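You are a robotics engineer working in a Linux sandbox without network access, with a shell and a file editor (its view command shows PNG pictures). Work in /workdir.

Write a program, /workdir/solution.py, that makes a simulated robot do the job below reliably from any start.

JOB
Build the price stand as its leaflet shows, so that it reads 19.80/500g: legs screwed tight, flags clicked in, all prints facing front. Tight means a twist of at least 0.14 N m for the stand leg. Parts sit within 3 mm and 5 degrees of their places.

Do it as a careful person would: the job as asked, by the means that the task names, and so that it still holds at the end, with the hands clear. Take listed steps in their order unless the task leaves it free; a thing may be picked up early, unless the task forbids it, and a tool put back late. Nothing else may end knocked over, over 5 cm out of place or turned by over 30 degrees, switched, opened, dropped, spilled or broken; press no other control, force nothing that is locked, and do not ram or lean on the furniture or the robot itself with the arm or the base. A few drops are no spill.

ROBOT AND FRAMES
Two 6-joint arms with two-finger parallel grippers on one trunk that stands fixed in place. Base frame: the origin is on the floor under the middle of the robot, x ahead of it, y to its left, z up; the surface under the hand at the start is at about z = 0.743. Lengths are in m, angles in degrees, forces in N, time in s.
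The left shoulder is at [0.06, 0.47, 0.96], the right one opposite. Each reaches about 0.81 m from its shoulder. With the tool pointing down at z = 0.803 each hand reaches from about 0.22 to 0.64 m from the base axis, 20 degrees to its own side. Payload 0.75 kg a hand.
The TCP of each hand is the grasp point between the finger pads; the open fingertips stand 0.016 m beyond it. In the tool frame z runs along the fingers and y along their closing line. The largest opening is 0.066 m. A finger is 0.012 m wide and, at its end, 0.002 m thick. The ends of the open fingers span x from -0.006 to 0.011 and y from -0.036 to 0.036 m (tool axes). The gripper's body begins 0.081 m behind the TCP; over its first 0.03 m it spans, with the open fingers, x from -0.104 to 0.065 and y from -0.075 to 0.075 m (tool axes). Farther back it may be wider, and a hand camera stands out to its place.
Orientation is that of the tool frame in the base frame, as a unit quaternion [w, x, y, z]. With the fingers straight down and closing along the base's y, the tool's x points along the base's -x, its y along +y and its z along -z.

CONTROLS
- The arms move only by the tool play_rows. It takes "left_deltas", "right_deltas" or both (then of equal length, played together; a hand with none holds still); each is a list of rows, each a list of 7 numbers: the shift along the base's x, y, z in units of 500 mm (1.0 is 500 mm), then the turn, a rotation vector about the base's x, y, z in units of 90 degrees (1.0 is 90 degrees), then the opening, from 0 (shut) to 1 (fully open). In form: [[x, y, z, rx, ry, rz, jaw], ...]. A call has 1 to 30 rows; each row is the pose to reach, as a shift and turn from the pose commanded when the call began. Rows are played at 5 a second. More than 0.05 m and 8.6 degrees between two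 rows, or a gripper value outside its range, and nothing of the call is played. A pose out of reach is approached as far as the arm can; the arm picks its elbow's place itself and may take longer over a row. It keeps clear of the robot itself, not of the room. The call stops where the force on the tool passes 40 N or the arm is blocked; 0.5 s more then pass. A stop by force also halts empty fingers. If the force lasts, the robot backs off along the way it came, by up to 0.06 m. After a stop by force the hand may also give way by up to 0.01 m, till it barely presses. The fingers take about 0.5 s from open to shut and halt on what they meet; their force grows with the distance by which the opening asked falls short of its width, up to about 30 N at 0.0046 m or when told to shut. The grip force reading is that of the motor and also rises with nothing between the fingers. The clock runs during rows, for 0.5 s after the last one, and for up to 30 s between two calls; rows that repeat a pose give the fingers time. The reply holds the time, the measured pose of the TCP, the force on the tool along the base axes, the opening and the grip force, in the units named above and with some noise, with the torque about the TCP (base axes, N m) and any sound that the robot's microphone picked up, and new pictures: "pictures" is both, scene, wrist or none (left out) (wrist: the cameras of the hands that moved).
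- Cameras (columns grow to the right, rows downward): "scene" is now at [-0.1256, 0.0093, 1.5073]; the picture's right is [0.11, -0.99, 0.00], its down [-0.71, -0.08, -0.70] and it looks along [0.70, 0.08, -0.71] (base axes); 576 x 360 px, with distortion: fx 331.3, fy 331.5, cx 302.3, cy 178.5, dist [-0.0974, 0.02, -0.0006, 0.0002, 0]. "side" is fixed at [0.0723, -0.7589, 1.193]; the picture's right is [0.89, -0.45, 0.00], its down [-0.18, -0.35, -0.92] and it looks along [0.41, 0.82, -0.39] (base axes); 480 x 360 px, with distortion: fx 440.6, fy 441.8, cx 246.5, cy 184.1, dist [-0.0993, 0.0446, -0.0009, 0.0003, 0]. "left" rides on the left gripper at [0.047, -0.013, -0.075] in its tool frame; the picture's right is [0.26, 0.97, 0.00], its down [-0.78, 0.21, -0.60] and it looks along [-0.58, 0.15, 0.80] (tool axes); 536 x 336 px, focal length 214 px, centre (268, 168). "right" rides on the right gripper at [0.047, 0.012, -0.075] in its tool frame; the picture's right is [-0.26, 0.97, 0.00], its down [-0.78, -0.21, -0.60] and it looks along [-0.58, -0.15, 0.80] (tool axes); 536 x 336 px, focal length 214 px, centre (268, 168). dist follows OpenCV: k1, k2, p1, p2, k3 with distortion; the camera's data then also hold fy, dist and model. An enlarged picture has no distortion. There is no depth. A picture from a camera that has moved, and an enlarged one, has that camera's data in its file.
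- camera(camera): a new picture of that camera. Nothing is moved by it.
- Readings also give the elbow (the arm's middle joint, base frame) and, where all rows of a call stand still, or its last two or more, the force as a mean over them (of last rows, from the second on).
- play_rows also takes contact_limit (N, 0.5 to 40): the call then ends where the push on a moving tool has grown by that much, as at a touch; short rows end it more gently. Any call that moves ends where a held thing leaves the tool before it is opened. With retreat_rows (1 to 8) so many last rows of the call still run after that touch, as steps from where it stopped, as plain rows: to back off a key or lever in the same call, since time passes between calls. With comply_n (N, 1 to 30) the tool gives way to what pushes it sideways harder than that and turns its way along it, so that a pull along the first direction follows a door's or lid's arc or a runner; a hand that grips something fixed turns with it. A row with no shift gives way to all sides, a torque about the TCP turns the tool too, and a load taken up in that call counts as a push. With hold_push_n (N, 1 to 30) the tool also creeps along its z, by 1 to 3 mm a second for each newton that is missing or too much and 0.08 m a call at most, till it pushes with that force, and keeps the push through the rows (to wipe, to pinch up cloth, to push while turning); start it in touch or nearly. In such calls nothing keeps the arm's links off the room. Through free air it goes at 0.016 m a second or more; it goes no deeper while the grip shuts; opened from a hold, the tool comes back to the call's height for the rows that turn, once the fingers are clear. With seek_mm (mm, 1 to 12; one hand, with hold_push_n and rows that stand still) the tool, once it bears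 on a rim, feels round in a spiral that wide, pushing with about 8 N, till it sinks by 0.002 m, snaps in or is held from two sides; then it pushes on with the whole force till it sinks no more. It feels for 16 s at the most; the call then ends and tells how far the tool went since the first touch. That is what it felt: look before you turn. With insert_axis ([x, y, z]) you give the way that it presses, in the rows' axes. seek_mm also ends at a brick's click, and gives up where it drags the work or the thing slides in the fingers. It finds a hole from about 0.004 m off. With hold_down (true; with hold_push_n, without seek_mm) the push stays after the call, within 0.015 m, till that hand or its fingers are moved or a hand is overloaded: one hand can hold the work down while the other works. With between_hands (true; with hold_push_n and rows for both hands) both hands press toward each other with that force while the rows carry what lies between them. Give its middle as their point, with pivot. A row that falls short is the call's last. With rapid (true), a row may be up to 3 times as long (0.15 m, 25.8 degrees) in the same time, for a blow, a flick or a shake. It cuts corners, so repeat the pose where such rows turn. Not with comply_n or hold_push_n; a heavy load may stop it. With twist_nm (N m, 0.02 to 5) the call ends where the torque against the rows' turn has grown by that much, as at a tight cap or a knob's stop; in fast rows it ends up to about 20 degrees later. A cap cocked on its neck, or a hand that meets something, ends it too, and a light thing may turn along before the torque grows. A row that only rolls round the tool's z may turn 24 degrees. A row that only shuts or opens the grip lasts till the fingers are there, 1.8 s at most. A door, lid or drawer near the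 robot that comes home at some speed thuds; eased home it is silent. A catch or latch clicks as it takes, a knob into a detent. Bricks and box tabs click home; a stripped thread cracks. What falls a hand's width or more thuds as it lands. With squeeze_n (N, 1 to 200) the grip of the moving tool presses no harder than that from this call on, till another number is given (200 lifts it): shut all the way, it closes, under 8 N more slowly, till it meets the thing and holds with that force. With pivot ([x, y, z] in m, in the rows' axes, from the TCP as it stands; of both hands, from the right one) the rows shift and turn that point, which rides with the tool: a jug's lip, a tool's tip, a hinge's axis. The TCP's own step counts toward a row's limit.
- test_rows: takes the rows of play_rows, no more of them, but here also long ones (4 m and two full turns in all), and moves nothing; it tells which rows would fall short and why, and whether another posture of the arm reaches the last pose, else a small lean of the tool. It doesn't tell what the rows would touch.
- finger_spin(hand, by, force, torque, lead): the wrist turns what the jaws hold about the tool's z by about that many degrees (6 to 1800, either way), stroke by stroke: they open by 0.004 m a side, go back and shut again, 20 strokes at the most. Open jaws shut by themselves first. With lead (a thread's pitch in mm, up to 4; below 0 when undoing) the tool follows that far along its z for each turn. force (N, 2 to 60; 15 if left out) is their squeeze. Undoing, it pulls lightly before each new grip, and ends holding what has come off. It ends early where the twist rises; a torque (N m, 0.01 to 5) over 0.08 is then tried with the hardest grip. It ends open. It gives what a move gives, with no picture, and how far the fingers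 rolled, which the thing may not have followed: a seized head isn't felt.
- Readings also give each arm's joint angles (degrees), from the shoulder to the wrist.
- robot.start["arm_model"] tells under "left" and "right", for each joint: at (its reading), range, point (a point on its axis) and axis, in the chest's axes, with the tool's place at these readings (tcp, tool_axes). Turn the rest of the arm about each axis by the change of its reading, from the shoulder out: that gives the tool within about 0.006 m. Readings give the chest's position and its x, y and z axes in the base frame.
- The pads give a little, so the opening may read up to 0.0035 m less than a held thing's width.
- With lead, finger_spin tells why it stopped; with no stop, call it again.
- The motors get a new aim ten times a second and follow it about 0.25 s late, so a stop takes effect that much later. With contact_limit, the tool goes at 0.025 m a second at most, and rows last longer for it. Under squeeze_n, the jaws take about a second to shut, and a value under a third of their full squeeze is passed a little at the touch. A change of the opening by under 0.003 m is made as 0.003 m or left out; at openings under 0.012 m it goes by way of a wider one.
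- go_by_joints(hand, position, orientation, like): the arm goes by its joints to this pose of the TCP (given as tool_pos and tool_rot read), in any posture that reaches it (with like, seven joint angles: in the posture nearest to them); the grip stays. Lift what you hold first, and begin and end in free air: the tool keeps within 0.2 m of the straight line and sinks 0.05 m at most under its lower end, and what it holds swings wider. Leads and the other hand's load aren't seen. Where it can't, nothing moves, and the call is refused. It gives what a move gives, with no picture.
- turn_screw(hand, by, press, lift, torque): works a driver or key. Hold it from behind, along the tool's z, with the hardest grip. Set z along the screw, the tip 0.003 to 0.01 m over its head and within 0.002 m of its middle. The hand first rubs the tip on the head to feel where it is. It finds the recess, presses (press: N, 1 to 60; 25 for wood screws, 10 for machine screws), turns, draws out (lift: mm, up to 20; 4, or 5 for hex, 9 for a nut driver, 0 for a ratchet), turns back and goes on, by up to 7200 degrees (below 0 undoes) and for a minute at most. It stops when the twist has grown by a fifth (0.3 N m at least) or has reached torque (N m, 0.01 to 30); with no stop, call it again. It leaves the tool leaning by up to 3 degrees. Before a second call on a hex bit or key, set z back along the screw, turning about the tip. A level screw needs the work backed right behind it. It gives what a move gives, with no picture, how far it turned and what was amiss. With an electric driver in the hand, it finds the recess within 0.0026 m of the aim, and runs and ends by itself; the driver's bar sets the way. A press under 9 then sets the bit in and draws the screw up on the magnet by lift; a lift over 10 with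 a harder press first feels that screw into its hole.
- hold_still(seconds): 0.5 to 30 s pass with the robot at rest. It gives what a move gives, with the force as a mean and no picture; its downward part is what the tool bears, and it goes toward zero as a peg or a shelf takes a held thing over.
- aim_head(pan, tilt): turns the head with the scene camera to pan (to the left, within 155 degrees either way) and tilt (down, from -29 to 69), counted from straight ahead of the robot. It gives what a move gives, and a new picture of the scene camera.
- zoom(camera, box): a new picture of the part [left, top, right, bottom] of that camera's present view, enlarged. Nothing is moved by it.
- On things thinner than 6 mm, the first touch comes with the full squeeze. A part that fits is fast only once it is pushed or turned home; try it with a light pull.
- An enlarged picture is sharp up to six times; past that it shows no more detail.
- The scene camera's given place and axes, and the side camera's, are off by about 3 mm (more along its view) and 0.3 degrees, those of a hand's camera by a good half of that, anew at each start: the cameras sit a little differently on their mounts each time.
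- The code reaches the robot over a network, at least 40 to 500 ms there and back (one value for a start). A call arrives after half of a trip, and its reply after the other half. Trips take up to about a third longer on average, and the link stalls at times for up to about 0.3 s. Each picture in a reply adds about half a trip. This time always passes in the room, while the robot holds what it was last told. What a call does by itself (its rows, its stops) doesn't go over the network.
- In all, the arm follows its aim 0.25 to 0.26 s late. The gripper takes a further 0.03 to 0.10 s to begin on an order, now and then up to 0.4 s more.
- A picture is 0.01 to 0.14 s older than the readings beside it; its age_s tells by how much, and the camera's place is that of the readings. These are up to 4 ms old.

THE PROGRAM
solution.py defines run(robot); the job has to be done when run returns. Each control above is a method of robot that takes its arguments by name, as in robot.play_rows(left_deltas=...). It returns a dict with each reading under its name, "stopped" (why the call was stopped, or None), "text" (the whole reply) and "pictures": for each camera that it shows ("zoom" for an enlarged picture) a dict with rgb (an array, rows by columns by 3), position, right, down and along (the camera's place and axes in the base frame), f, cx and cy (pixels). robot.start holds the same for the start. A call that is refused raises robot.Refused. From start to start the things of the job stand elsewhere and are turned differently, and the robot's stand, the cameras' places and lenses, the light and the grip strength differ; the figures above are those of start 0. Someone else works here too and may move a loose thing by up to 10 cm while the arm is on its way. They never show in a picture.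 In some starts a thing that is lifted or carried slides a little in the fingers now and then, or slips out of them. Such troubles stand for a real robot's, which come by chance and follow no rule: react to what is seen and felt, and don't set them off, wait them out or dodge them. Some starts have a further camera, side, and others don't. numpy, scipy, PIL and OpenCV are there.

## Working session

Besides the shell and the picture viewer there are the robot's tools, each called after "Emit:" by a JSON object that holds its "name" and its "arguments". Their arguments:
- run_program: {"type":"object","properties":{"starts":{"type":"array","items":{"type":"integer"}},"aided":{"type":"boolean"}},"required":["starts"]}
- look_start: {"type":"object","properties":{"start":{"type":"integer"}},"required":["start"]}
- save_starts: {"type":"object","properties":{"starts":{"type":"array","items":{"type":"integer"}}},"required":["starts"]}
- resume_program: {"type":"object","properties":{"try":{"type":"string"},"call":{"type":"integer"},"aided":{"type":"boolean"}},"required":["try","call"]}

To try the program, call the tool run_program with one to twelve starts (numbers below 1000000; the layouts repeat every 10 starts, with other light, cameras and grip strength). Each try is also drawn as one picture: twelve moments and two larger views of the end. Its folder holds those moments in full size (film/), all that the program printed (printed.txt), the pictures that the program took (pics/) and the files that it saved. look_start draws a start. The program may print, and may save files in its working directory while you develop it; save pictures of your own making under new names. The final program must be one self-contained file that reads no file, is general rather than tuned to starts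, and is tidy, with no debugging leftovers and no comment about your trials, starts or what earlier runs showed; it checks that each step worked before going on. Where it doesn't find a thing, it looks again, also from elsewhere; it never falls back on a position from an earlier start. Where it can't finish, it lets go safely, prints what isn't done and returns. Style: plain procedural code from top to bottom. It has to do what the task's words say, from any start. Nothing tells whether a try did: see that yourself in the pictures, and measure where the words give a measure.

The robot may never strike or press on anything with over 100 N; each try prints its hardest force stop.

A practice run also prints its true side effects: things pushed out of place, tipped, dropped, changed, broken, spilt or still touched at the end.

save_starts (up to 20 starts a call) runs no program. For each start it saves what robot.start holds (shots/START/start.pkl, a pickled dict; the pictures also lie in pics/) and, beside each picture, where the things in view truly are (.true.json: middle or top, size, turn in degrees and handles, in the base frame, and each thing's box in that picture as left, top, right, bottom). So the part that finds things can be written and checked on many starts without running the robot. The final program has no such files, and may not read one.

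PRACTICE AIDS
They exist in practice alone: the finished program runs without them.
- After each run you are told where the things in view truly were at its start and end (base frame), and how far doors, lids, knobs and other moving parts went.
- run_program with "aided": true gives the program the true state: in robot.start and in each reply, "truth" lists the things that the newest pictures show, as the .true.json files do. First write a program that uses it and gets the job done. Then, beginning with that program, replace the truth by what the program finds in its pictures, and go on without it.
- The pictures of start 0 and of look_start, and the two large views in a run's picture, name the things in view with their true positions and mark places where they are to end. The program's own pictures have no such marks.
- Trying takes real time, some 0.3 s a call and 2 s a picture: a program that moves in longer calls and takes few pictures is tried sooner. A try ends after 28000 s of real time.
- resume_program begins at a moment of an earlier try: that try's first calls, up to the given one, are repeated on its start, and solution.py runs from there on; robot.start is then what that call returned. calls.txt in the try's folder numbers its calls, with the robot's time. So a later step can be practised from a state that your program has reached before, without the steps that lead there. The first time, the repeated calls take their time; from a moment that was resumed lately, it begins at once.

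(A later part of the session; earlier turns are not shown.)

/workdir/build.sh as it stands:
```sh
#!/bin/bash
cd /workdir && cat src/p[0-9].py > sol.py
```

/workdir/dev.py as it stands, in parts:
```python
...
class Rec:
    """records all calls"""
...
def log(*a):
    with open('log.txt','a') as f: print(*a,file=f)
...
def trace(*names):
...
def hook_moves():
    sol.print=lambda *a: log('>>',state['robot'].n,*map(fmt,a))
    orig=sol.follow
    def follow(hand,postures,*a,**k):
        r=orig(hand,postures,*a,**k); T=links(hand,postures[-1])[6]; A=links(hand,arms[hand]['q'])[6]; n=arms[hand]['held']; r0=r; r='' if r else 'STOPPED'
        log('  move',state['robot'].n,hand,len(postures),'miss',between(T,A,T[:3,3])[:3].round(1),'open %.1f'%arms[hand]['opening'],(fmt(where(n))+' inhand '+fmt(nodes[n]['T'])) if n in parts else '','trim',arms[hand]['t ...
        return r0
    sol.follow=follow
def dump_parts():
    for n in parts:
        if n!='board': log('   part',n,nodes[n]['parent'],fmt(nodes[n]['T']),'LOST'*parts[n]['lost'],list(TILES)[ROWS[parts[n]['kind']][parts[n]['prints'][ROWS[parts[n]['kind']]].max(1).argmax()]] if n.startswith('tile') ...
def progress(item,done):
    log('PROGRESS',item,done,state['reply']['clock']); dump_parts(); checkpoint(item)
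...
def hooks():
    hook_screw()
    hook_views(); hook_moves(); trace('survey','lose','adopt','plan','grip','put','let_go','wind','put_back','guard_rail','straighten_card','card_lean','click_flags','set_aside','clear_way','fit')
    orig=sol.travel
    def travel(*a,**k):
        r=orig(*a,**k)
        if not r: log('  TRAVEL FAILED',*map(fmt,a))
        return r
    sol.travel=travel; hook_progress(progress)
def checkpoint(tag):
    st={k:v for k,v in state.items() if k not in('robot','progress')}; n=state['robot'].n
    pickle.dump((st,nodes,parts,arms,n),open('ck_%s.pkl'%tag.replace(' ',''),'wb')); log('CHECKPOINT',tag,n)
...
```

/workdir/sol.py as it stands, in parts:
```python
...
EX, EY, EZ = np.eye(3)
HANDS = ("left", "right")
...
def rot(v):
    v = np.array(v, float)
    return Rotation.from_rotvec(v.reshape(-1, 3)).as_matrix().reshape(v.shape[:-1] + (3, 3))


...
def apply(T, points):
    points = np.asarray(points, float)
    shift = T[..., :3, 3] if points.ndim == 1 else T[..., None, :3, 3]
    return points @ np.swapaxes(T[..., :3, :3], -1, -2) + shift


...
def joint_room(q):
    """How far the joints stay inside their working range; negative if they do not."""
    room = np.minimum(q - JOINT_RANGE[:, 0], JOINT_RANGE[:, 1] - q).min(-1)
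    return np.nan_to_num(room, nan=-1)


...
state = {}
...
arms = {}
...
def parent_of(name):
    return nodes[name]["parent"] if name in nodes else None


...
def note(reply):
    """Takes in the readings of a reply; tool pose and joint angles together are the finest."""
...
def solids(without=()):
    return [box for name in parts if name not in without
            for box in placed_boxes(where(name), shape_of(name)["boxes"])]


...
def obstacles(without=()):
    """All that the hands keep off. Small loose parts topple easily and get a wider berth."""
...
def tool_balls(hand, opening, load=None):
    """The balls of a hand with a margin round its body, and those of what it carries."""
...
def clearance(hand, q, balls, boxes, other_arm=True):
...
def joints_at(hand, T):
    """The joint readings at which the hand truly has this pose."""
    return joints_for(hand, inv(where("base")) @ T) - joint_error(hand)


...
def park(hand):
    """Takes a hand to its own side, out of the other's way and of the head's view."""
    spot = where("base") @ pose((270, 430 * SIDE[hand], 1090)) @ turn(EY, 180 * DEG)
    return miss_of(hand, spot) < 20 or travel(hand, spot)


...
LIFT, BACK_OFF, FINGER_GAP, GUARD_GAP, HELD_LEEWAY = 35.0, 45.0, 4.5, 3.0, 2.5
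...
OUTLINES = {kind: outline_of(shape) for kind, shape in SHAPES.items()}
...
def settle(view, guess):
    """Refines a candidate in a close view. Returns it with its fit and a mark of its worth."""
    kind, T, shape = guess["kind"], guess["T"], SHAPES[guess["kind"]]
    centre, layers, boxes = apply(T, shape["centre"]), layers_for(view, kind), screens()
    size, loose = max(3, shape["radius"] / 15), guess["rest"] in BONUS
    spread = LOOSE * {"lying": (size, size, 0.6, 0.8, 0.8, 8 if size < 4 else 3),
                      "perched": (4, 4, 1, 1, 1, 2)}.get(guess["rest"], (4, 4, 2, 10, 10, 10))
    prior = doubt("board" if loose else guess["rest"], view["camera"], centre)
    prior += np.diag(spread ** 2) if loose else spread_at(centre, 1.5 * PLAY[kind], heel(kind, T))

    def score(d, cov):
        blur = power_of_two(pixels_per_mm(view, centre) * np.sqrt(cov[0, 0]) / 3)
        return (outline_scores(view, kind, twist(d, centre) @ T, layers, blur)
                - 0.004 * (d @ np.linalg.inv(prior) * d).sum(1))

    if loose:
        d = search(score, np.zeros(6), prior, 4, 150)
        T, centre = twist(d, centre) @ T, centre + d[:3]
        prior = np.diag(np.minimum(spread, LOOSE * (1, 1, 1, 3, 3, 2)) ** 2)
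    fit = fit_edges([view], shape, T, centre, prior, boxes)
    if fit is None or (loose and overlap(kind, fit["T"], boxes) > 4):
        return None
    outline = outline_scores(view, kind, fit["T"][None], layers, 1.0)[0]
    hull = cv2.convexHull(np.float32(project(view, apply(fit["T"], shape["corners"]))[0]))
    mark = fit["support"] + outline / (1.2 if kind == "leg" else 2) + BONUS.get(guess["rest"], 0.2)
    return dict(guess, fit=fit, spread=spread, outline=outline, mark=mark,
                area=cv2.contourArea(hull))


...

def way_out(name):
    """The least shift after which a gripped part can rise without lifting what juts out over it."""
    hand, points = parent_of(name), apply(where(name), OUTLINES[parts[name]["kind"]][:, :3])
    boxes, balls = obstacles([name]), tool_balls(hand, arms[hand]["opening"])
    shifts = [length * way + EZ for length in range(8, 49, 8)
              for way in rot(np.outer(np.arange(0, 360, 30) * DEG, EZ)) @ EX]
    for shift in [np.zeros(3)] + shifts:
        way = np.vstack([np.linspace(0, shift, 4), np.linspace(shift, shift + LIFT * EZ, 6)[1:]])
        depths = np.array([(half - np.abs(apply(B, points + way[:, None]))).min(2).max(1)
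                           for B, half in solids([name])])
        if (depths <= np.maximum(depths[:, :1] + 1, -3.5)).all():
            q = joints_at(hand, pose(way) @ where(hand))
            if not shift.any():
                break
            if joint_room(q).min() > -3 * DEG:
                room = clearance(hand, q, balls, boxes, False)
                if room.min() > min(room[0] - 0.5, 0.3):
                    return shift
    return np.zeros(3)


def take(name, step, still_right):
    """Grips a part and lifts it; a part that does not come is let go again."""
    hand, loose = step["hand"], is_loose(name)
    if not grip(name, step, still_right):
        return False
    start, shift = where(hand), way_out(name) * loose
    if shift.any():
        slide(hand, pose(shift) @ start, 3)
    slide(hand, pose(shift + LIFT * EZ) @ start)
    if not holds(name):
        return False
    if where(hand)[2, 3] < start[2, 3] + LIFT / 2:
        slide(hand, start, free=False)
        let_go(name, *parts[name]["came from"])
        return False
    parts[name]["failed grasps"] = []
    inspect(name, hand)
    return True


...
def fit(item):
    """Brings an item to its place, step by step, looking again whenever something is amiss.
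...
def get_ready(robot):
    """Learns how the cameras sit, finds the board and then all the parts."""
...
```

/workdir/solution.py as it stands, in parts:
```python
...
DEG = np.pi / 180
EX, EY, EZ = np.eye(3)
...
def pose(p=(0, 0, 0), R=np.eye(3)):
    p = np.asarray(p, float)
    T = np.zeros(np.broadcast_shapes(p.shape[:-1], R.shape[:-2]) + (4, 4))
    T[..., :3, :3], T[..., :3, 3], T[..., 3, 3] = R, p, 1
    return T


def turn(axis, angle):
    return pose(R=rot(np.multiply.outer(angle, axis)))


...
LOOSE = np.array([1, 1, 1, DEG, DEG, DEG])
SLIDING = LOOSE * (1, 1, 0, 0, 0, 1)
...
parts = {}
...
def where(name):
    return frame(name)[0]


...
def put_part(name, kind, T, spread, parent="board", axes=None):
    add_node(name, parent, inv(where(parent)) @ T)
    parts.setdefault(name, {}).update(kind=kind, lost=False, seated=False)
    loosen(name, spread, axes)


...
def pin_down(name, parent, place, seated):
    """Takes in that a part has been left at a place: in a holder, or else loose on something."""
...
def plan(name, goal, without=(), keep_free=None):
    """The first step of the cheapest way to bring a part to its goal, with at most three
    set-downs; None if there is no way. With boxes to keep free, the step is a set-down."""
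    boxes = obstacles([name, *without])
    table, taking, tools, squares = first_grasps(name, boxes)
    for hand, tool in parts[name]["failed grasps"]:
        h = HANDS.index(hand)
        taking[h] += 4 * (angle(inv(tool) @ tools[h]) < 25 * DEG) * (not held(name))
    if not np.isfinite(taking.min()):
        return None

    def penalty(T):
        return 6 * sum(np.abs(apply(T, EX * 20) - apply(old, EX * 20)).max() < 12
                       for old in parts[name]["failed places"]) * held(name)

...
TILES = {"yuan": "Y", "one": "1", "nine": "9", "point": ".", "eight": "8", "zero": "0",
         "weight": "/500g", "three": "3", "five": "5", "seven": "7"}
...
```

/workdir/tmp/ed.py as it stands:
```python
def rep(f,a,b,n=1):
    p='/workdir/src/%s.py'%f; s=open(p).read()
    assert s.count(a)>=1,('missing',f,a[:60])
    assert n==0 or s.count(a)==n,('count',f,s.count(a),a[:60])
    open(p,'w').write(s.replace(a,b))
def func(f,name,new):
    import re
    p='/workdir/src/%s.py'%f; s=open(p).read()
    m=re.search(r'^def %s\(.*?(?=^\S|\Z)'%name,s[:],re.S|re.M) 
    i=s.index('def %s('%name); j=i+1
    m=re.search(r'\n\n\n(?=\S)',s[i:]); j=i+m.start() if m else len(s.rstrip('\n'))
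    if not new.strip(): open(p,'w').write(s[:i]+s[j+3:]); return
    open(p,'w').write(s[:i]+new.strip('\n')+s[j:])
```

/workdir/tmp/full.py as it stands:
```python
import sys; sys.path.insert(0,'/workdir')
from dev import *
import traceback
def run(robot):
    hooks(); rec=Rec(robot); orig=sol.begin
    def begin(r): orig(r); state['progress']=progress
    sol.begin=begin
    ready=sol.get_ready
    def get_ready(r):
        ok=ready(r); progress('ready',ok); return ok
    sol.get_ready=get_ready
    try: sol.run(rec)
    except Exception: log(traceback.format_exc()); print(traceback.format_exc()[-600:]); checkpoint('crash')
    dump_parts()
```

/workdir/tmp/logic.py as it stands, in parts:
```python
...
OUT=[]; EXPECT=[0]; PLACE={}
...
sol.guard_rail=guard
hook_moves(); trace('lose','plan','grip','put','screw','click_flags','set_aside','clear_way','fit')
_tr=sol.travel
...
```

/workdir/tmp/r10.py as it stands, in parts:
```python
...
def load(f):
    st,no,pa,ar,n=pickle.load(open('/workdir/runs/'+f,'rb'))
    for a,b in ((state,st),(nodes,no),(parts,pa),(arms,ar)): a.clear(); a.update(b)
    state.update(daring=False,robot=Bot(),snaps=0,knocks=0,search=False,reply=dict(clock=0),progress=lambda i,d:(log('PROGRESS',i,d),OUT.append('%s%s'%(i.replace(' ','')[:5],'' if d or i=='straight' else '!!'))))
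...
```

```bash
cd /workdir; cat > tmp/x10.py <<'E'
import sys; sys.path.insert(0,'/workdir')
from dev import *
import traceback
def run(robot):
    hooks(); trace('way_out'); rec=Rec(robot); now=robot.start
    rec.start=pickle.load(open('/workdir/shots/254/start.pkl','rb')); orig=sol.begin
    def begin(r): orig(r); sol.note(now); state['progress']=progress
    sol.begin=begin
    try:
        ok=sol.get_ready(rec); progress('ready',ok)
        for item in ('rail','yuan','one'): print(item,sol.fit(item))
        for h in HANDS: sol.park(h)
    except Exception: log(traceback.format_exc()); print(traceback.format_exc()[-600:]); checkpoint('crash')
    dump_parts()
E
cp tmp/x10.py solution.py; head -12 dev.py
```

```text
"""dev helpers: truth, drawing"""
import re, sys, json, glob, pickle, time
sys.path.insert(0,'/workdir')
import numpy as np, cv2
import sol
from sol import *
np.set_printoptions(precision=2,suppress=True,linewidth=200)
NAMES={'tile rail':('rail','rail'),'yuan tile':('yuan','tile30'),'number one tile':('one','tile30'),'number nine tile':('nine','tile30'),'point tile':('point','tile16'),
 'number eight tile':('eight','tile30'),'number zero tile':('zero','tile30'),'weight tile':('weight','tile44'),'red name card':('card','card'),'orange star flag':('star','star'),
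 'green round flag':('round','round'),'number five tile':('five','tile30'),'number three tile':('three','tile30'),'number seven tile':('seven','tile30'),'stand foot':('foot','foot')}
def truth_things(s):
    seen={}
```

Emit:
{"name": "resume_program", "arguments": {"try": "048_start254", "call": 542}}

```text
start 254: the program ran to its end; ended at 1721 s after 259 calls; force stops 0; side effects: none; picture: runs/050_start254/film.png
truly, at the start (base frame, m): tile rail middle [0.535, 0.09, 0.768], turned -90.0 degrees; yuan tile middle [0.446, -0.072, 0.779], turned 141.0 degrees; number one tile middle [0.486, 0.245, 0.779], turned 69.0 degrees; number nine tile middle [0.603, -0.225, 0.761], turned -165.0 degrees; point tile middle [0.571, -0.135, 0.78], turned -90.0 degrees; number eight tile middle [0.371, 0.37, 0.771], turned -50.0 degrees; number zero tile middle [0.376, -0.051, 0.779], turned -173.0 degrees; weight tile middle [0.455, 0.315, 0.78], turned -90.0 degrees; red name card middle [0.595, 0.09, 0.814], turned -90.0 degrees; stand leg middle [0.355, 0.245, 0.782], turned -90.0 degrees; stand leg middle [0.373, -0.084, 0.763], turned -20.0 degrees; orange star flag middle [0.33, 0.15, 0.832], turned -90.0 degrees; green round flag middle [0.33, 0.03, 0.831], turned -90.0 degrees; number five tile middle [0.339, -0.135, 0.78], turned -90.0 degrees; clear divider middle [0.39, -0.26, 0.79], turned 0.0 degrees; number three tile middle [0.397, 0.315, 0.78], turned -90.0 degrees
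truly, at the end (base frame, m): tile rail middle [0.422, 0.09, 0.836], turned -96.0 degrees; yuan tile middle [0.443, 0.255, 0.779], turned -89.0 degrees; number one tile middle [0.487, 0.244, 0.779], turned 69.0 degrees; number nine tile middle [0.603, -0.225, 0.761], turned -165.0 degrees; point tile middle [0.572, -0.136, 0.78], turned -90.0 degrees; number eight tile middle [0.371, 0.37, 0.771], turned -50.0 degrees; number zero tile middle [0.396, 0.239, 0.779], turned -90.0 degrees; weight tile middle [0.456, 0.314, 0.78], turned -90.0 degrees; red name card middle [0.596, 0.089, 0.814], turned -90.0 degrees; stand leg middle [0.432, 0.169, 0.795], turned -7.0 degrees; stand leg middle [0.431, 0.009, 0.795], turned -62.0 degrees; orange star flag middle [0.331, 0.15, 0.832], turned -90.0 degrees; green round flag middle [0.331, 0.03, 0.831], turned -90.0 degrees; purple price tag middle [0.335, -0.45, 0.768], turned -90.0 degrees; clear divider middle [0.39, -0.374, 0.79], turned 0.0 degrees; clear divider middle [0.39, -0.336, 0.79], turned 0.0 degrees
rail False
yuan False
one False
```

```bash
cd /workdir; grep -v "  move\|  look" runs/050_start254/log.txt | cut -c1-220 | head -70; ls runs/050_start254/ov | head -30 | tr '\n' ' '
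```

```text
# 12 t=1124 survey
## 16 t=1124 adopt {kind=card rest=board mark=1.30}
## 17 t=1124 adopt {kind=star rest=board mark=1.92}
## 18 t=1124 adopt {kind=round rest=board mark=1.95}
## 19 t=1124 adopt {kind=rail rest=lying mark=1.42}
## 24 t=1124 adopt {kind=tile16 rest=board mark=1.85}
## 25 t=1124 adopt {kind=tile44 rest=board mark=1.84}
## 26 t=1124 adopt {kind=tile30 rest=board mark=1.62}
## 27 t=1124 adopt {kind=tile30 rest=board mark=1.65}
## 28 t=1124 adopt {kind=tile30 rest=board mark=1.79}
## 29 t=1124 adopt {kind=tile30 rest=lying mark=1.62}
## 30 t=1124 adopt {kind=tile30 rest=lying mark=1.91}
## 32 t=1124 adopt {kind=tile30 rest=leaning mark=1.75}
## 48 t=1199 adopt {kind=tile30 rest=lying mark=1.74}
## 94 t=1316 adopt {kind=tile30 rest=lying mark=1.30}
# 151 survey -> None cpu 190
PROGRESS ready True 1439.9
   part card board [140.2  -0.2   1.    0.   -0.1   0.1]  
   part star board [-125.    60.1   16.5   -0.1    0.    -0. ]  
   part round board [-125.   -60.    16.8   -0.1   -0.2   -0.1]  
   part rail board [ 2.  -4.3 17.3  2.5 90.3 -0.3]  
   part tile16 board [ 116.3 -225.1   29.1    0.     0.2    0.3]  point
   part tile44 board [  0.  225.2  29.   -0.1  -0.   -0.1]  weight
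   part tile30 0 board [116.1 225.1  29.   -0.1   0.    0. ]  seven
   part tile30 1 board [-58.  225.2  29.   -0.   -0.   -0.1]  three
   part tile30 2 board [-116.2 -225.    29.1   -0.2   -0.2   -0. ]  five
   part tile30 3 board [-60.2 149.6  28.2  -0.   -0.5  -0.2]  zero
   part tile30 4 board [-84.4 280.9  20.1  -0.1  -0.6  39.4]  eight
   part tile30 5 board [ 147.9 -314.8   10.7   31.4   55.1  -72.3]  nine
   part tile30 6 board [-12.8 165.1  27.8  -0.3  -0.4   1.2]  yuan
   part tile30 7 board [-17.6 139.6  27.2  -0.6   1.1  25.7]  yuan
CHECKPOINT ready 151
# 151 t=1440 fit rail
## 151 t=1440 survey
### 186 t=1528 adopt {kind=foot rest=lying mark=1.50}
## 258 survey -> None cpu 141
## 258 t=1703 plan rail [-72.7 -62.1  62.    0.    0.   -5.8]
## 258 plan -> None cpu 0
## 258 t=1703 clear_way rail rail
### 258 t=1703 plan rail [-72.7 -62.1  62.    0.    0.   -5.8] [round card star tile30 7]
### 258 plan -> None cpu 0
## 258 clear_way -> False cpu 0
## 258 t=1703 plan rail [-72.7 -62.1  62.    0.    0.   -5.8]
## 258 plan -> None cpu 0
## 258 t=1703 clear_way rail rail
### 258 t=1703 plan rail [-72.7 -62.1  62.    0.    0.   -5.8] [round card star tile30 7]
### 258 plan -> None cpu 0
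## 258 clear_way -> False cpu 0
## 258 t=1703 plan rail [-72.7 -62.1  62.    0.    0.   -5.8]
## 258 plan -> None cpu 0
## 258 t=1703 clear_way rail rail
### 258 t=1703 plan rail [-72.7 -62.1  62.    0.    0.   -5.8] [round card star tile30 7]
### 258 plan -> None cpu 0
## 258 clear_way -> False cpu 0
## 258 t=1703 plan rail [-72.7 -62.1  62.    0.    0.   -5.8]
## 258 plan -> None cpu 0
## 258 t=1703 clear_way rail rail
### 258 t=1703 plan rail [-72.7 -62.1  62.    0.    0.   -5.8] [round card star tile30 7]
### 258 plan -> None cpu 0
## 258 clear_way -> False cpu 0
# 258 fit -> False cpu 141
PROGRESS rail False 1702.8
   part card board [140.4  -0.2   1.   -0.   -0.1   0.1]  
   part star board [-125.    60.1   16.4   -0.1    0.    -0. ]  
   part round board [-124.9  -60.1   16.8   -0.2   -0.2    0. ]  
   part rail board [ 2.1 -4.3 17.2  2.5 90.4 -0.4]  
   part tile16 board [ 116.3 -225.2   29.1    0.     0.2    0.3]  point
   part tile44 board [  0.  225.3  29.   -0.1  -0.1  -0.1]  weight
   part tile30 0 board [116.1 225.2  29.   -0.1  -0.1  -0.1]  seven
   part tile30 1 board [-58.  225.3  29.   -0.   -0.1  -0.2]  three
0015.pkl 0015_scene.jpg 0043.pkl 0043_left.jpg 0060.pkl 0060_right.jpg 0076.pkl 0076_left.jpg 0090.pkl 0090_right.jpg 0105.pkl 0105_left.jpg 0119.pkl 0119_left.jpg 0130.pkl 0130_left.jpg 0141.pkl 0141_right.jpg 0155.pkl 0155_scene.jpg 0156.pkl 0156_scene.jpg 0157.pkl 0157_scene.jpg 0171.pkl 0171_left.jpg 0184.pkl 0184_right.jpg 0197.pkl 0197_left.jpg 
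```

```bash
cd /workdir; cat > tmp/x10.py <<'E'
import sys; sys.path.insert(0,'/workdir')
from dev import *
import traceback
def run(robot):
    hooks(); trace('way_out'); rec=Rec(robot); now=robot.start
    rec.start=pickle.load(open('/workdir/shots/254/start.pkl','rb')); orig=sol.begin
    def begin(r): orig(r); sol.note(now); state['progress']=progress
    sol.begin=begin; sv=sol.survey
    def extra(n): parts[n].update({"prints": np.zeros((len(TILES), 4)), "failed grasps": [], "failed places": []})
    def survey(least=0):
        if 'foot' not in parts:
            put_part('foot','foot',pose((-24.5,0,0))@turn(EZ,-0.3*DEG),SLIDING); extra('foot')
            for k,y in enumerate((80,-80)):
                n='leg %d'%k; T=pose((0,y,12.5)); put_part(n,'leg',where('foot')@T,LOOSE*0.3); pin_down(n,'foot',T,True); extra(n)
        return sv(least)
    sol.survey=survey
    try:
        ok=sol.get_ready(rec); progress('ready',ok)
        for item in ('rail','yuan','one'): print(item,sol.fit(item))
        for h in HANDS: sol.park(h)
    except Exception: log(traceback.format_exc()); print(traceback.format_exc()[-600:]); checkpoint('crash')
    dump_parts()
E
cp tmp/x10.py solution.py
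```

```text
(no output)
```

Emit:
{"name": "resume_program", "arguments": {"try": "048_start254", "call": 542}}

```text
start 254: the program ran to its end; ended at 1383 s after 152 calls; force stops 0; side effects: none; picture: runs/051_start254/film.png
truly, at the start (base frame, m): tile rail middle [0.535, 0.09, 0.768], turned -90.0 degrees; yuan tile middle [0.446, -0.072, 0.779], turned 141.0 degrees; number one tile middle [0.486, 0.245, 0.779], turned 69.0 degrees; number nine tile middle [0.603, -0.225, 0.761], turned -165.0 degrees; point tile middle [0.571, -0.135, 0.78], turned -90.0 degrees; number eight tile middle [0.371, 0.37, 0.771], turned -50.0 degrees; number zero tile middle [0.376, -0.051, 0.779], turned -173.0 degrees; weight tile middle [0.455, 0.315, 0.78], turned -90.0 degrees; red name card middle [0.595, 0.09, 0.814], turned -90.0 degrees; stand leg middle [0.355, 0.245, 0.782], turned -90.0 degrees; stand leg middle [0.373, -0.084, 0.763], turned -20.0 degrees; orange star flag middle [0.33, 0.15, 0.832], turned -90.0 degrees; green round flag middle [0.33, 0.03, 0.831], turned -90.0 degrees; number five tile middle [0.339, -0.135, 0.78], turned -90.0 degrees; clear divider middle [0.39, -0.26, 0.79], turned 0.0 degrees; number three tile middle [0.397, 0.315, 0.78], turned -90.0 degrees
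truly, at the end (base frame, m): tile rail middle [0.432, 0.088, 0.83], turned -90.0 degrees; yuan tile middle [0.423, 0.19, 0.861], turned -90.0 degrees; number one tile middle [0.423, 0.156, 0.861], turned -90.0 degrees; number nine tile middle [0.603, -0.225, 0.761], turned -165.0 degrees; point tile middle [0.572, -0.136, 0.78], turned -90.0 degrees; number eight tile middle [0.371, 0.37, 0.771], turned -50.0 degrees; number zero tile middle [0.396, 0.239, 0.779], turned -90.0 degrees; weight tile middle [0.456, 0.314, 0.78], turned -90.0 degrees; red name card middle [0.596, 0.089, 0.814], turned -90.0 degrees; stand leg middle [0.432, 0.168, 0.795], turned -7.0 degrees; stand leg middle [0.431, 0.008, 0.795], turned -62.0 degrees; orange star flag middle [0.331, 0.15, 0.832], turned -90.0 degrees; green round flag middle [0.331, 0.03, 0.831], turned -90.0 degrees; purple price tag middle [0.335, -0.45, 0.768], turned -90.0 degrees; clear divider middle [0.39, -0.374, 0.79], turned 0.0 degrees; clear divider middle [0.39, -0.336, 0.79], turned 0.0 degrees
rail True
yuan True
one True
```

```bash
cd /workdir; grep -v "  move\|  look\|   part" runs/051_start254/log.txt | cut -c1-200 | head -70; grep -A14 "PROGRESS ready" runs/051_start254/log.txt | cut -c1-120
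```

```text
# 12 t=1124 survey 2
## 17 t=1124 adopt {kind=card rest=board mark=1.40}
## 18 t=1124 adopt {kind=star rest=board mark=1.88}
## 19 t=1124 adopt {kind=round rest=board mark=1.92}
## 20 t=1124 adopt {kind=rail rest=perched mark=1.58}
## 21 t=1124 adopt {kind=tile16 rest=board mark=1.84}
## 22 t=1124 adopt {kind=tile44 rest=board mark=1.83}
## 23 t=1124 adopt {kind=tile30 rest=board mark=1.62}
## 24 t=1124 adopt {kind=tile30 rest=board mark=1.65}
## 25 t=1124 adopt {kind=tile30 rest=board mark=1.79}
## 26 t=1124 adopt {kind=tile30 rest=lying mark=1.92}
## 27 t=1124 adopt {kind=tile30 rest=lying mark=1.62}
## 29 t=1124 adopt {kind=tile30 rest=leaning mark=1.76}
## 33 t=1166 adopt {kind=tile30 rest=lying mark=1.72}
## 44 t=1200 adopt {kind=tile30 rest=lying mark=1.68}
# 44 survey -> None cpu 28
PROGRESS ready True 1200.0
CHECKPOINT ready 44
# 44 t=1200 fit rail
## 44 t=1200 plan rail [-24.1  -1.   62.    0.    0.   -0.2]
## 44 plan -> {hand=left tool=[-36.3  -0.5 105.2 128.2 115.6   2.5] width=38 cost=0.01 target=[-24.1  -1.   62.    0.    0.   -0.2] final=True} cpu 0
## 44 t=1200 grip rail {hand=left tool=[-36.3  -0.5 105.2 128.2 115.6   2.5] width=38 cost=0.01 target=[-24.1  -1.   62.    0.    0.   -0.2] final=True} <function carry_out.<locals>.<lambda> at 0x7f83
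## 56 grip -> True cpu 2
## 56 t=1227 way_out rail
## 56 way_out -> [0. 0. 0.] cpu 0
## 59 t=1230 plan rail [-23.9  -1.   62.    0.    0.   -0.2]
## 59 plan -> {hand=left tool=[-37.2   0.3 134.8 128.3 115.5   2.7] width=38 cost=3.00 target=[-23.9  -1.   62.    0.    0.   -0.2] final=True} cpu 0
## 59 t=1230 put rail foot [ 0.  0. 62.  0.  0.  0.] 13.00
### 73 t=1250 let_go rail foot [ 0.  0. 62.  0.  0.  0.] True
### 78 let_go -> None cpu 1
## 78 put -> True cpu 3
# 78 fit -> True cpu 6
PROGRESS rail True 1257.8
CHECKPOINT rail 78
# 78 t=1258 fit yuan
## 78 t=1258 plan tile30 6 [-32.2 101.4 109.8  -0.    0.   -0.1]
## 78 plan -> {hand=left tool=[ -12.9  170.1   58.5  123.6 -121.    11.6] width=10.00 cost=0.24 target=[-32.2 101.4 109.8  -0.    0.   -0.1] final=True} cpu 0
## 78 t=1258 grip tile30 6 {hand=left tool=[ -12.9  170.1   58.5  123.6 -121.    11.6] width=10.00 cost=0.24 target=[-32.2 101.4 109.8  -0.    0.   -0.1] final=True} <function carry_out.<locals>.<lamb
## 91 grip -> True cpu 2
## 91 t=1282 way_out tile30 6
## 91 way_out -> [6.93 4.   1.  ] cpu 0
## 95 t=1288 plan tile30 6 [-32.3 101.4 109.7  -0.   -0.   -0.1]
## 95 plan -> {hand=left tool=[  -5.8  173.7   95.   124.6 -120.9   11.1] width=10.00 cost=3.04 target=[-32.3 101.4 109.7  -0.   -0.   -0.1] final=True} cpu 0
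## 95 t=1288 put tile30 6 rail [ -9.  102.   47.8   0.    0.    0. ] 14.20
### 112 t=1315 let_go tile30 6 rail [ -9.  102.   47.8   0.    0.    0. ] True
### 117 let_go -> None cpu 0
## 117 put -> True cpu 2
# 117 fit -> True cpu 5
PROGRESS yuan True 1322.2
CHECKPOINT yuan 117
# 117 t=1322 fit one
## 117 t=1322 plan tile30 7 [-32.3  67.1 109.7  -0.   -0.   -0.1]
## 117 plan -> {hand=left tool=[  33.2  159.7   59.2   97.9 -141.1    8.5] width=10.00 cost=0.06 target=[-32.3  67.1 109.7  -0.   -0.   -0.1] final=True} cpu 0
## 117 t=1322 grip tile30 7 {hand=left tool=[  33.2  159.7   59.2   97.9 -141.1    8.5] width=10.00 cost=0.06 target=[-32.3  67.1 109.7  -0.   -0.   -0.1] final=True} <function carry_out.<locals>.<lam
## 131 grip -> True cpu 1
## 131 t=1344 way_out tile30 7
## 131 way_out -> [0. 0. 0.] cpu 0
## 134 t=1346 plan tile30 7 [-32.4  67.1 109.8   0.   -0.   -0.1]
## 134 plan -> {hand=left tool=[  32.3  157.7   93.7   97.5 -141.5    7.9] width=10.00 cost=3.04 target=[-32.4  67.1 109.8   0.   -0.   -0.1] final=True} cpu 0
## 134 t=1346 put tile30 7 rail [-9.  68.  47.8  0.   0.   0. ] 14.20
### 146 t=1369 let_go tile30 7 rail [-9.  68.  47.8  0.   0.   0. ] True
### 151 let_go -> None cpu 0
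## 151 put -> True cpu 2
# 151 fit -> True cpu 3
PROGRESS one True 1376.6
CHECKPOINT one 151
PROGRESS ready True 1200.0
   part foot board [-24.1  -1.    0.    0.    0.   -0.2]  
   part leg 0 foot [ 0.  80.  11.7  0.3  0.  -0. ]  
   part leg 1 foot [ -0.1 -80.   11.8  -0.1  -0.    0. ]  
   part card board [140.3  -0.3   0.9   0.   -0.1   0. ]  
   part star board [-125.    60.    16.8    0.    -0.2   -0. ]  
   part round board [-125.   -60.    16.8   -0.    -0.2   -0. ]  
   part rail board [-32.1  -1.1  68.3  -4.1  -6.4  -5.9]  
   part tile16 board [ 116.1 -225.1   29.1    0.     0.1    0.1]  point
   part tile44 board [  0.  225.2  29.   -0.1  -0.   -0.2]  weight
   part tile30 0 board [116.1 225.1  29.1  -0.1  -0.    0.2]  seven
   part tile30 1 board [-58.  225.2  29.   -0.1  -0.1  -0.4]  three
   part tile30 2 board [-116.1 -225.2   29.     0.    -0.1    0.1]  five
   part tile30 3 board [-83.9 281.4  19.7   0.   -1.6  38.9]  eight
   part tile30 4 board [-60.1 149.6  28.   -0.1  -0.2  -0.1]  zero
```

```bash
cd /workdir/tmp; cat > e2.py <<'E'
from ed import *
rep('p5','"perched": (4, 4, 1, 1, 1, 2)}','"perched": (4, 4, 1, 1, 4, 2)}')
func('p6','way_out','''def way_out(name):
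    """The least shift after which a gripped part can rise without lifting what juts out over it."""
    hand, points = parent_of(name), apply(where(name), OUTLINES[parts[name]["kind"]][:, :3])

    def way(shift):
        return np.vstack([np.linspace(0, shift, 4), np.linspace(shift, shift + LIFT * EZ, 6)])

    def part_passes(shift):
        depths = np.array([(half - np.abs(apply(T, points + way(shift)[:, None]))).min(2).max(1)
                           for T, half in solids([name])])
        return (depths <= np.maximum(depths[:, :1] + 1, -3.5)).all()

    def hand_passes(shift):
        q = joints_at(hand, pose(way(shift)) @ where(hand))
        if joint_room(q).min() < -3 * DEG:
            return False
        room = clearance(hand, q, tool_balls(hand, arms[hand]["opening"]), obstacles([name]), False)
        return room.min() > min(room[0] - 0.5, 0.3)

    none, bearings = np.zeros(3), rot(np.outer(np.arange(0, 360, 30) * DEG, EZ)) @ EX
    lengths = () if part_passes(none) else range(8, 49, 8)
    shifts = (length * bearing + EZ for length in lengths for bearing in bearings)
    return next((shift for shift in shifts if part_passes(shift) and hand_passes(shift)), none)
''')
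rep('p6','''    start, shift = where(hand), way_out(name) * loose
''','''    start, shift = where(hand), way_out(name) if loose else np.zeros(3)
''')
E
python3 e2.py; cd ..; ./build.sh; awk 'length>100' sol.py; grep -n -A4 "^def joint_room" sol.py
python3 - <<'E'
s=open('tmp/logic.py').read()
if 'way_out' not in s:
    s=s.replace("hook_moves(); trace(","_wo=sol.way_out\ndef way_out(n):\n    r=_wo(n)\n    if r.any(): OUT.append('OUT%s'%r[:2].round())\n    return r\nsol.way_out=way_out\nhook_moves(); trace(")
    open('tmp/logic.py','w').write(s)
s=open('dev.py').read()
s=s.replace("trace('survey','lose','adopt','plan',","trace('way_out','survey','lose','adopt','plan',")
open('dev.py','w').write(s)
E
cat py; (timeout 560 ./py tmp/logic.py 34 39 31 32 33 > tmp/l1.txt 2>&1 &) ; sleep 3; timeout 560 ./py tmp/logic.py 30 35 36 37 38 > tmp/l2.txt 2>&1; sleep 20; cat tmp/l1.txt tmp/l2.txt
```

```text
309:def joint_room(q):
310-    """How far the joints stay inside their working range; negative if they do not."""
311-    room = np.minimum(q - JOINT_RANGE[:, 0], JOINT_RANGE[:, 1] - q).min(-1)
312-    return np.nan_to_num(room, nan=-1)
313-
#!/bin/bash
export OMP_NUM_THREADS=1 OPENBLAS_NUM_THREADS=1 PYTHONPATH=/workdir:$PYTHONPATH; cd /workdir; ./build.sh; exec python3 "$@"
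34 l w0.2 w0.3 leftl l l r r w0.2 w0.3 right l rail l yuan l one r r l nine r l point l eight l zero l weigh l card l G3/14 star r G3/28 round l r click S strai [] 35s
39 l w0.2 w0.3 leftl r w0.2 w0.3 right l rail l yuan l one r nine r l point l eight r zero l weigh l card l G3/14 star r G3/28 round l r click S strai [] 14s
31 l l w0.2 w0.3 leftl r r w0.2 w0.3 right r rail r l yuan r l l l l one r nine r point l eight r zero l weigh r card l G3/14 star r G3/28 round l r click S strai [] 57s
32 l l w0.2 w0.3 leftl r r w0.2 w0.3 right l rail r l yuan l one r nine r point l l eight r zero l weigh l card l G3/14 star r G3/28 round l r click S strai [] 22s
30 l l w0.2 w0.3 leftl r w0.2 w0.3 right r rail r r r yuan r one r nine r point l r eight l r r zero l weigh r card l G3/14 star r G3/28 round l r click S strai [] 31s
35 r l r w0.2 w0.3 leftl r w0.2 w0.3 right r r rail r yuan l l one r r r nine r point r eight r zero l r weigh r card l G3/14 star r G3/30 round l r click S strai [] 34s
36 l w0.2 w0.3 leftl r w0.2 w0.3 right r rail r r yuan l one l nine r point l eight r r r zero l weigh r card l G3/14 star r G3/28 round l r click S strai [] 32s
37 l w0.2 w0.3 leftl r w0.2 w0.3 right r rail r yuan l one r nine r point l l eight r zero l r weigh r card l G3/14 star r G3/32 round l r click S strai [] 17s
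38 r l l w0.2 w0.3 leftl r w0.2 w0.3 right l l rail r l yuan l one l nine r l point l eight r r r zero l weigh l card l G3/14 star r G3/28 round l r click S strai [] 33s
```

```bash
cd /workdir; sleep 20; tail -1 tmp/l1.txt; cat tmp/lay.py | head -40; cat tmp/sum.sh; cp tmp/full.py solution.py
```

```text
33 l w0.2 w0.3 leftl r w0.2 w0.3 right r rail r r yuan l one r nine r point r l l l eight r r r r zero l weigh r card l G3/14 star r G3/28 round l r click S strai [] 72s
"""dry runs of the planner on wholly random layouts: lay.py first last step | seeds"""
from logic import *
import logic
def gap(kind,T,boxes):
    pts=apply(T,OUTLINES[kind][:,:3])
    return min(np.linalg.norm(np.maximum(np.abs(apply(B,pts))-h,0),axis=1).min() for B,h in boxes)
def scatter(r):
    bx=505 if r.random()<0.2 else 455; by=r.choice([-110,-60,-40,-10,-10,40,90])
    nodes['base']['T']=pose((-bx,-by,-751))@twist(np.r_[r.normal(0,3.5,2),r.normal(0,1.5),0,0,r.normal(0,0.4)*DEG])
    for h in HANDS: nodes[h+' joints']['T']=nodes[h+' joints']['T']+r.normal(0,0.15,6)*DEG
    names={i:part_for(i) for i in ('rail','left leg','right leg','yuan','one','nine','eight','zero')}
    for k,n in enumerate(names.values()):
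        if n!='rail': nodes[n]['T']=pose((2000,100*k,0))
    out=['B(%d,%d)'%(bx,by)]
    for i,n in names.items():
        kind=parts[n]['kind']
        boxes=[(T,h) for T,h in solids([n])+placed_boxes(np.eye(4),SURROUNDINGS) if inv(T)[2,3]+h@np.abs(T[:3,2])>1]
        for _ in range(2000):
            if i=='rail':
                T=pose((80,0,0)); tag=''
                if bx>500: T=pose((80+r.uniform(-25,3),r.uniform(-30,30),0))@turn(EZ,(r.normal(0,1.5)+180*(r.random()<0.5))*DEG); tag='rail(%.0f,%.0f,%.0f)'%(*T[:2,3],six(T)[5])
            elif 'leg' in i:
                s=1 if i[0]=='l' else -1; T=pose((-100,155*s,0)); tag=''
                if r.random()<0.6:
                    T=pose((-100+r.uniform(-27,20),s*(155+r.uniform(-23,22)),0))@turn(EZ,r.uniform(0,7))@resting_poses('leg')[1]; tag='%sL(%.0f,%.0f)'%(i[0],*apply(T,(0,0,30))[:2])
            else:
                lying=r.random()<0.2; p=np.array([r.uniform(-205,205),r.uniform(-320,290),0])
                T=pose(p)@turn(EZ,r.uniform(0,7))@(up(5)@turn(EY,r.choice([90,-90])*DEG) if lying else up(28))
                z=terrain(apply(T,SHAPES[kind]['corners']),['board'])
                if np.ptp(z)>0.1 or z[0]>1: continue
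                T=up(z[0])@T; tag='%s(%.0f,%.0f%s)'%(i[:3],*p[:2],'L'*lying)
                base=apply(inv(where('base')),p)
                if min(np.linalg.norm((base-shoulder(h))[:2]) for h in HANDS)>690: continue
            if gap(kind,T,boxes)>(12 if kind.startswith('tile') else 4) and overlap(kind,T,boxes)<0: nodes[n]['T']=T; out.append(tag); break
    return [o for o in out if o]
def one(seed):
    os.makedirs('/workdir/tmp/w/l%d'%seed,exist_ok=True); os.chdir('/workdir/tmp/w/l%d'%seed); open('log.txt','w'); setup(33); OUT.clear(); t=time.time(); LEAN[0]=0
    mv=scatter(np.random.default_rng(seed)); checkpoint('ready')
    try: res=sol.build()
    except Exception: res=traceback.format_exc()[-700:]
#!/bin/bash
for d in runs/$1_*; do f=$d/log.txt; echo "== $d: $(grep -i 'built\|Not done' $f | tail -1) twist $(grep '>> twist' $f | cut -c9- | tr '\n' ' ') snaps $(grep -c 'snap' $f)"; grep -E 'FAILED|TEXT.*(left the|thud|force on|blocked|crack)|^#+ [0-9]+ t=[0-9]+ (lose|put_back|clear_way)' $f | cut -c1-140; done
```

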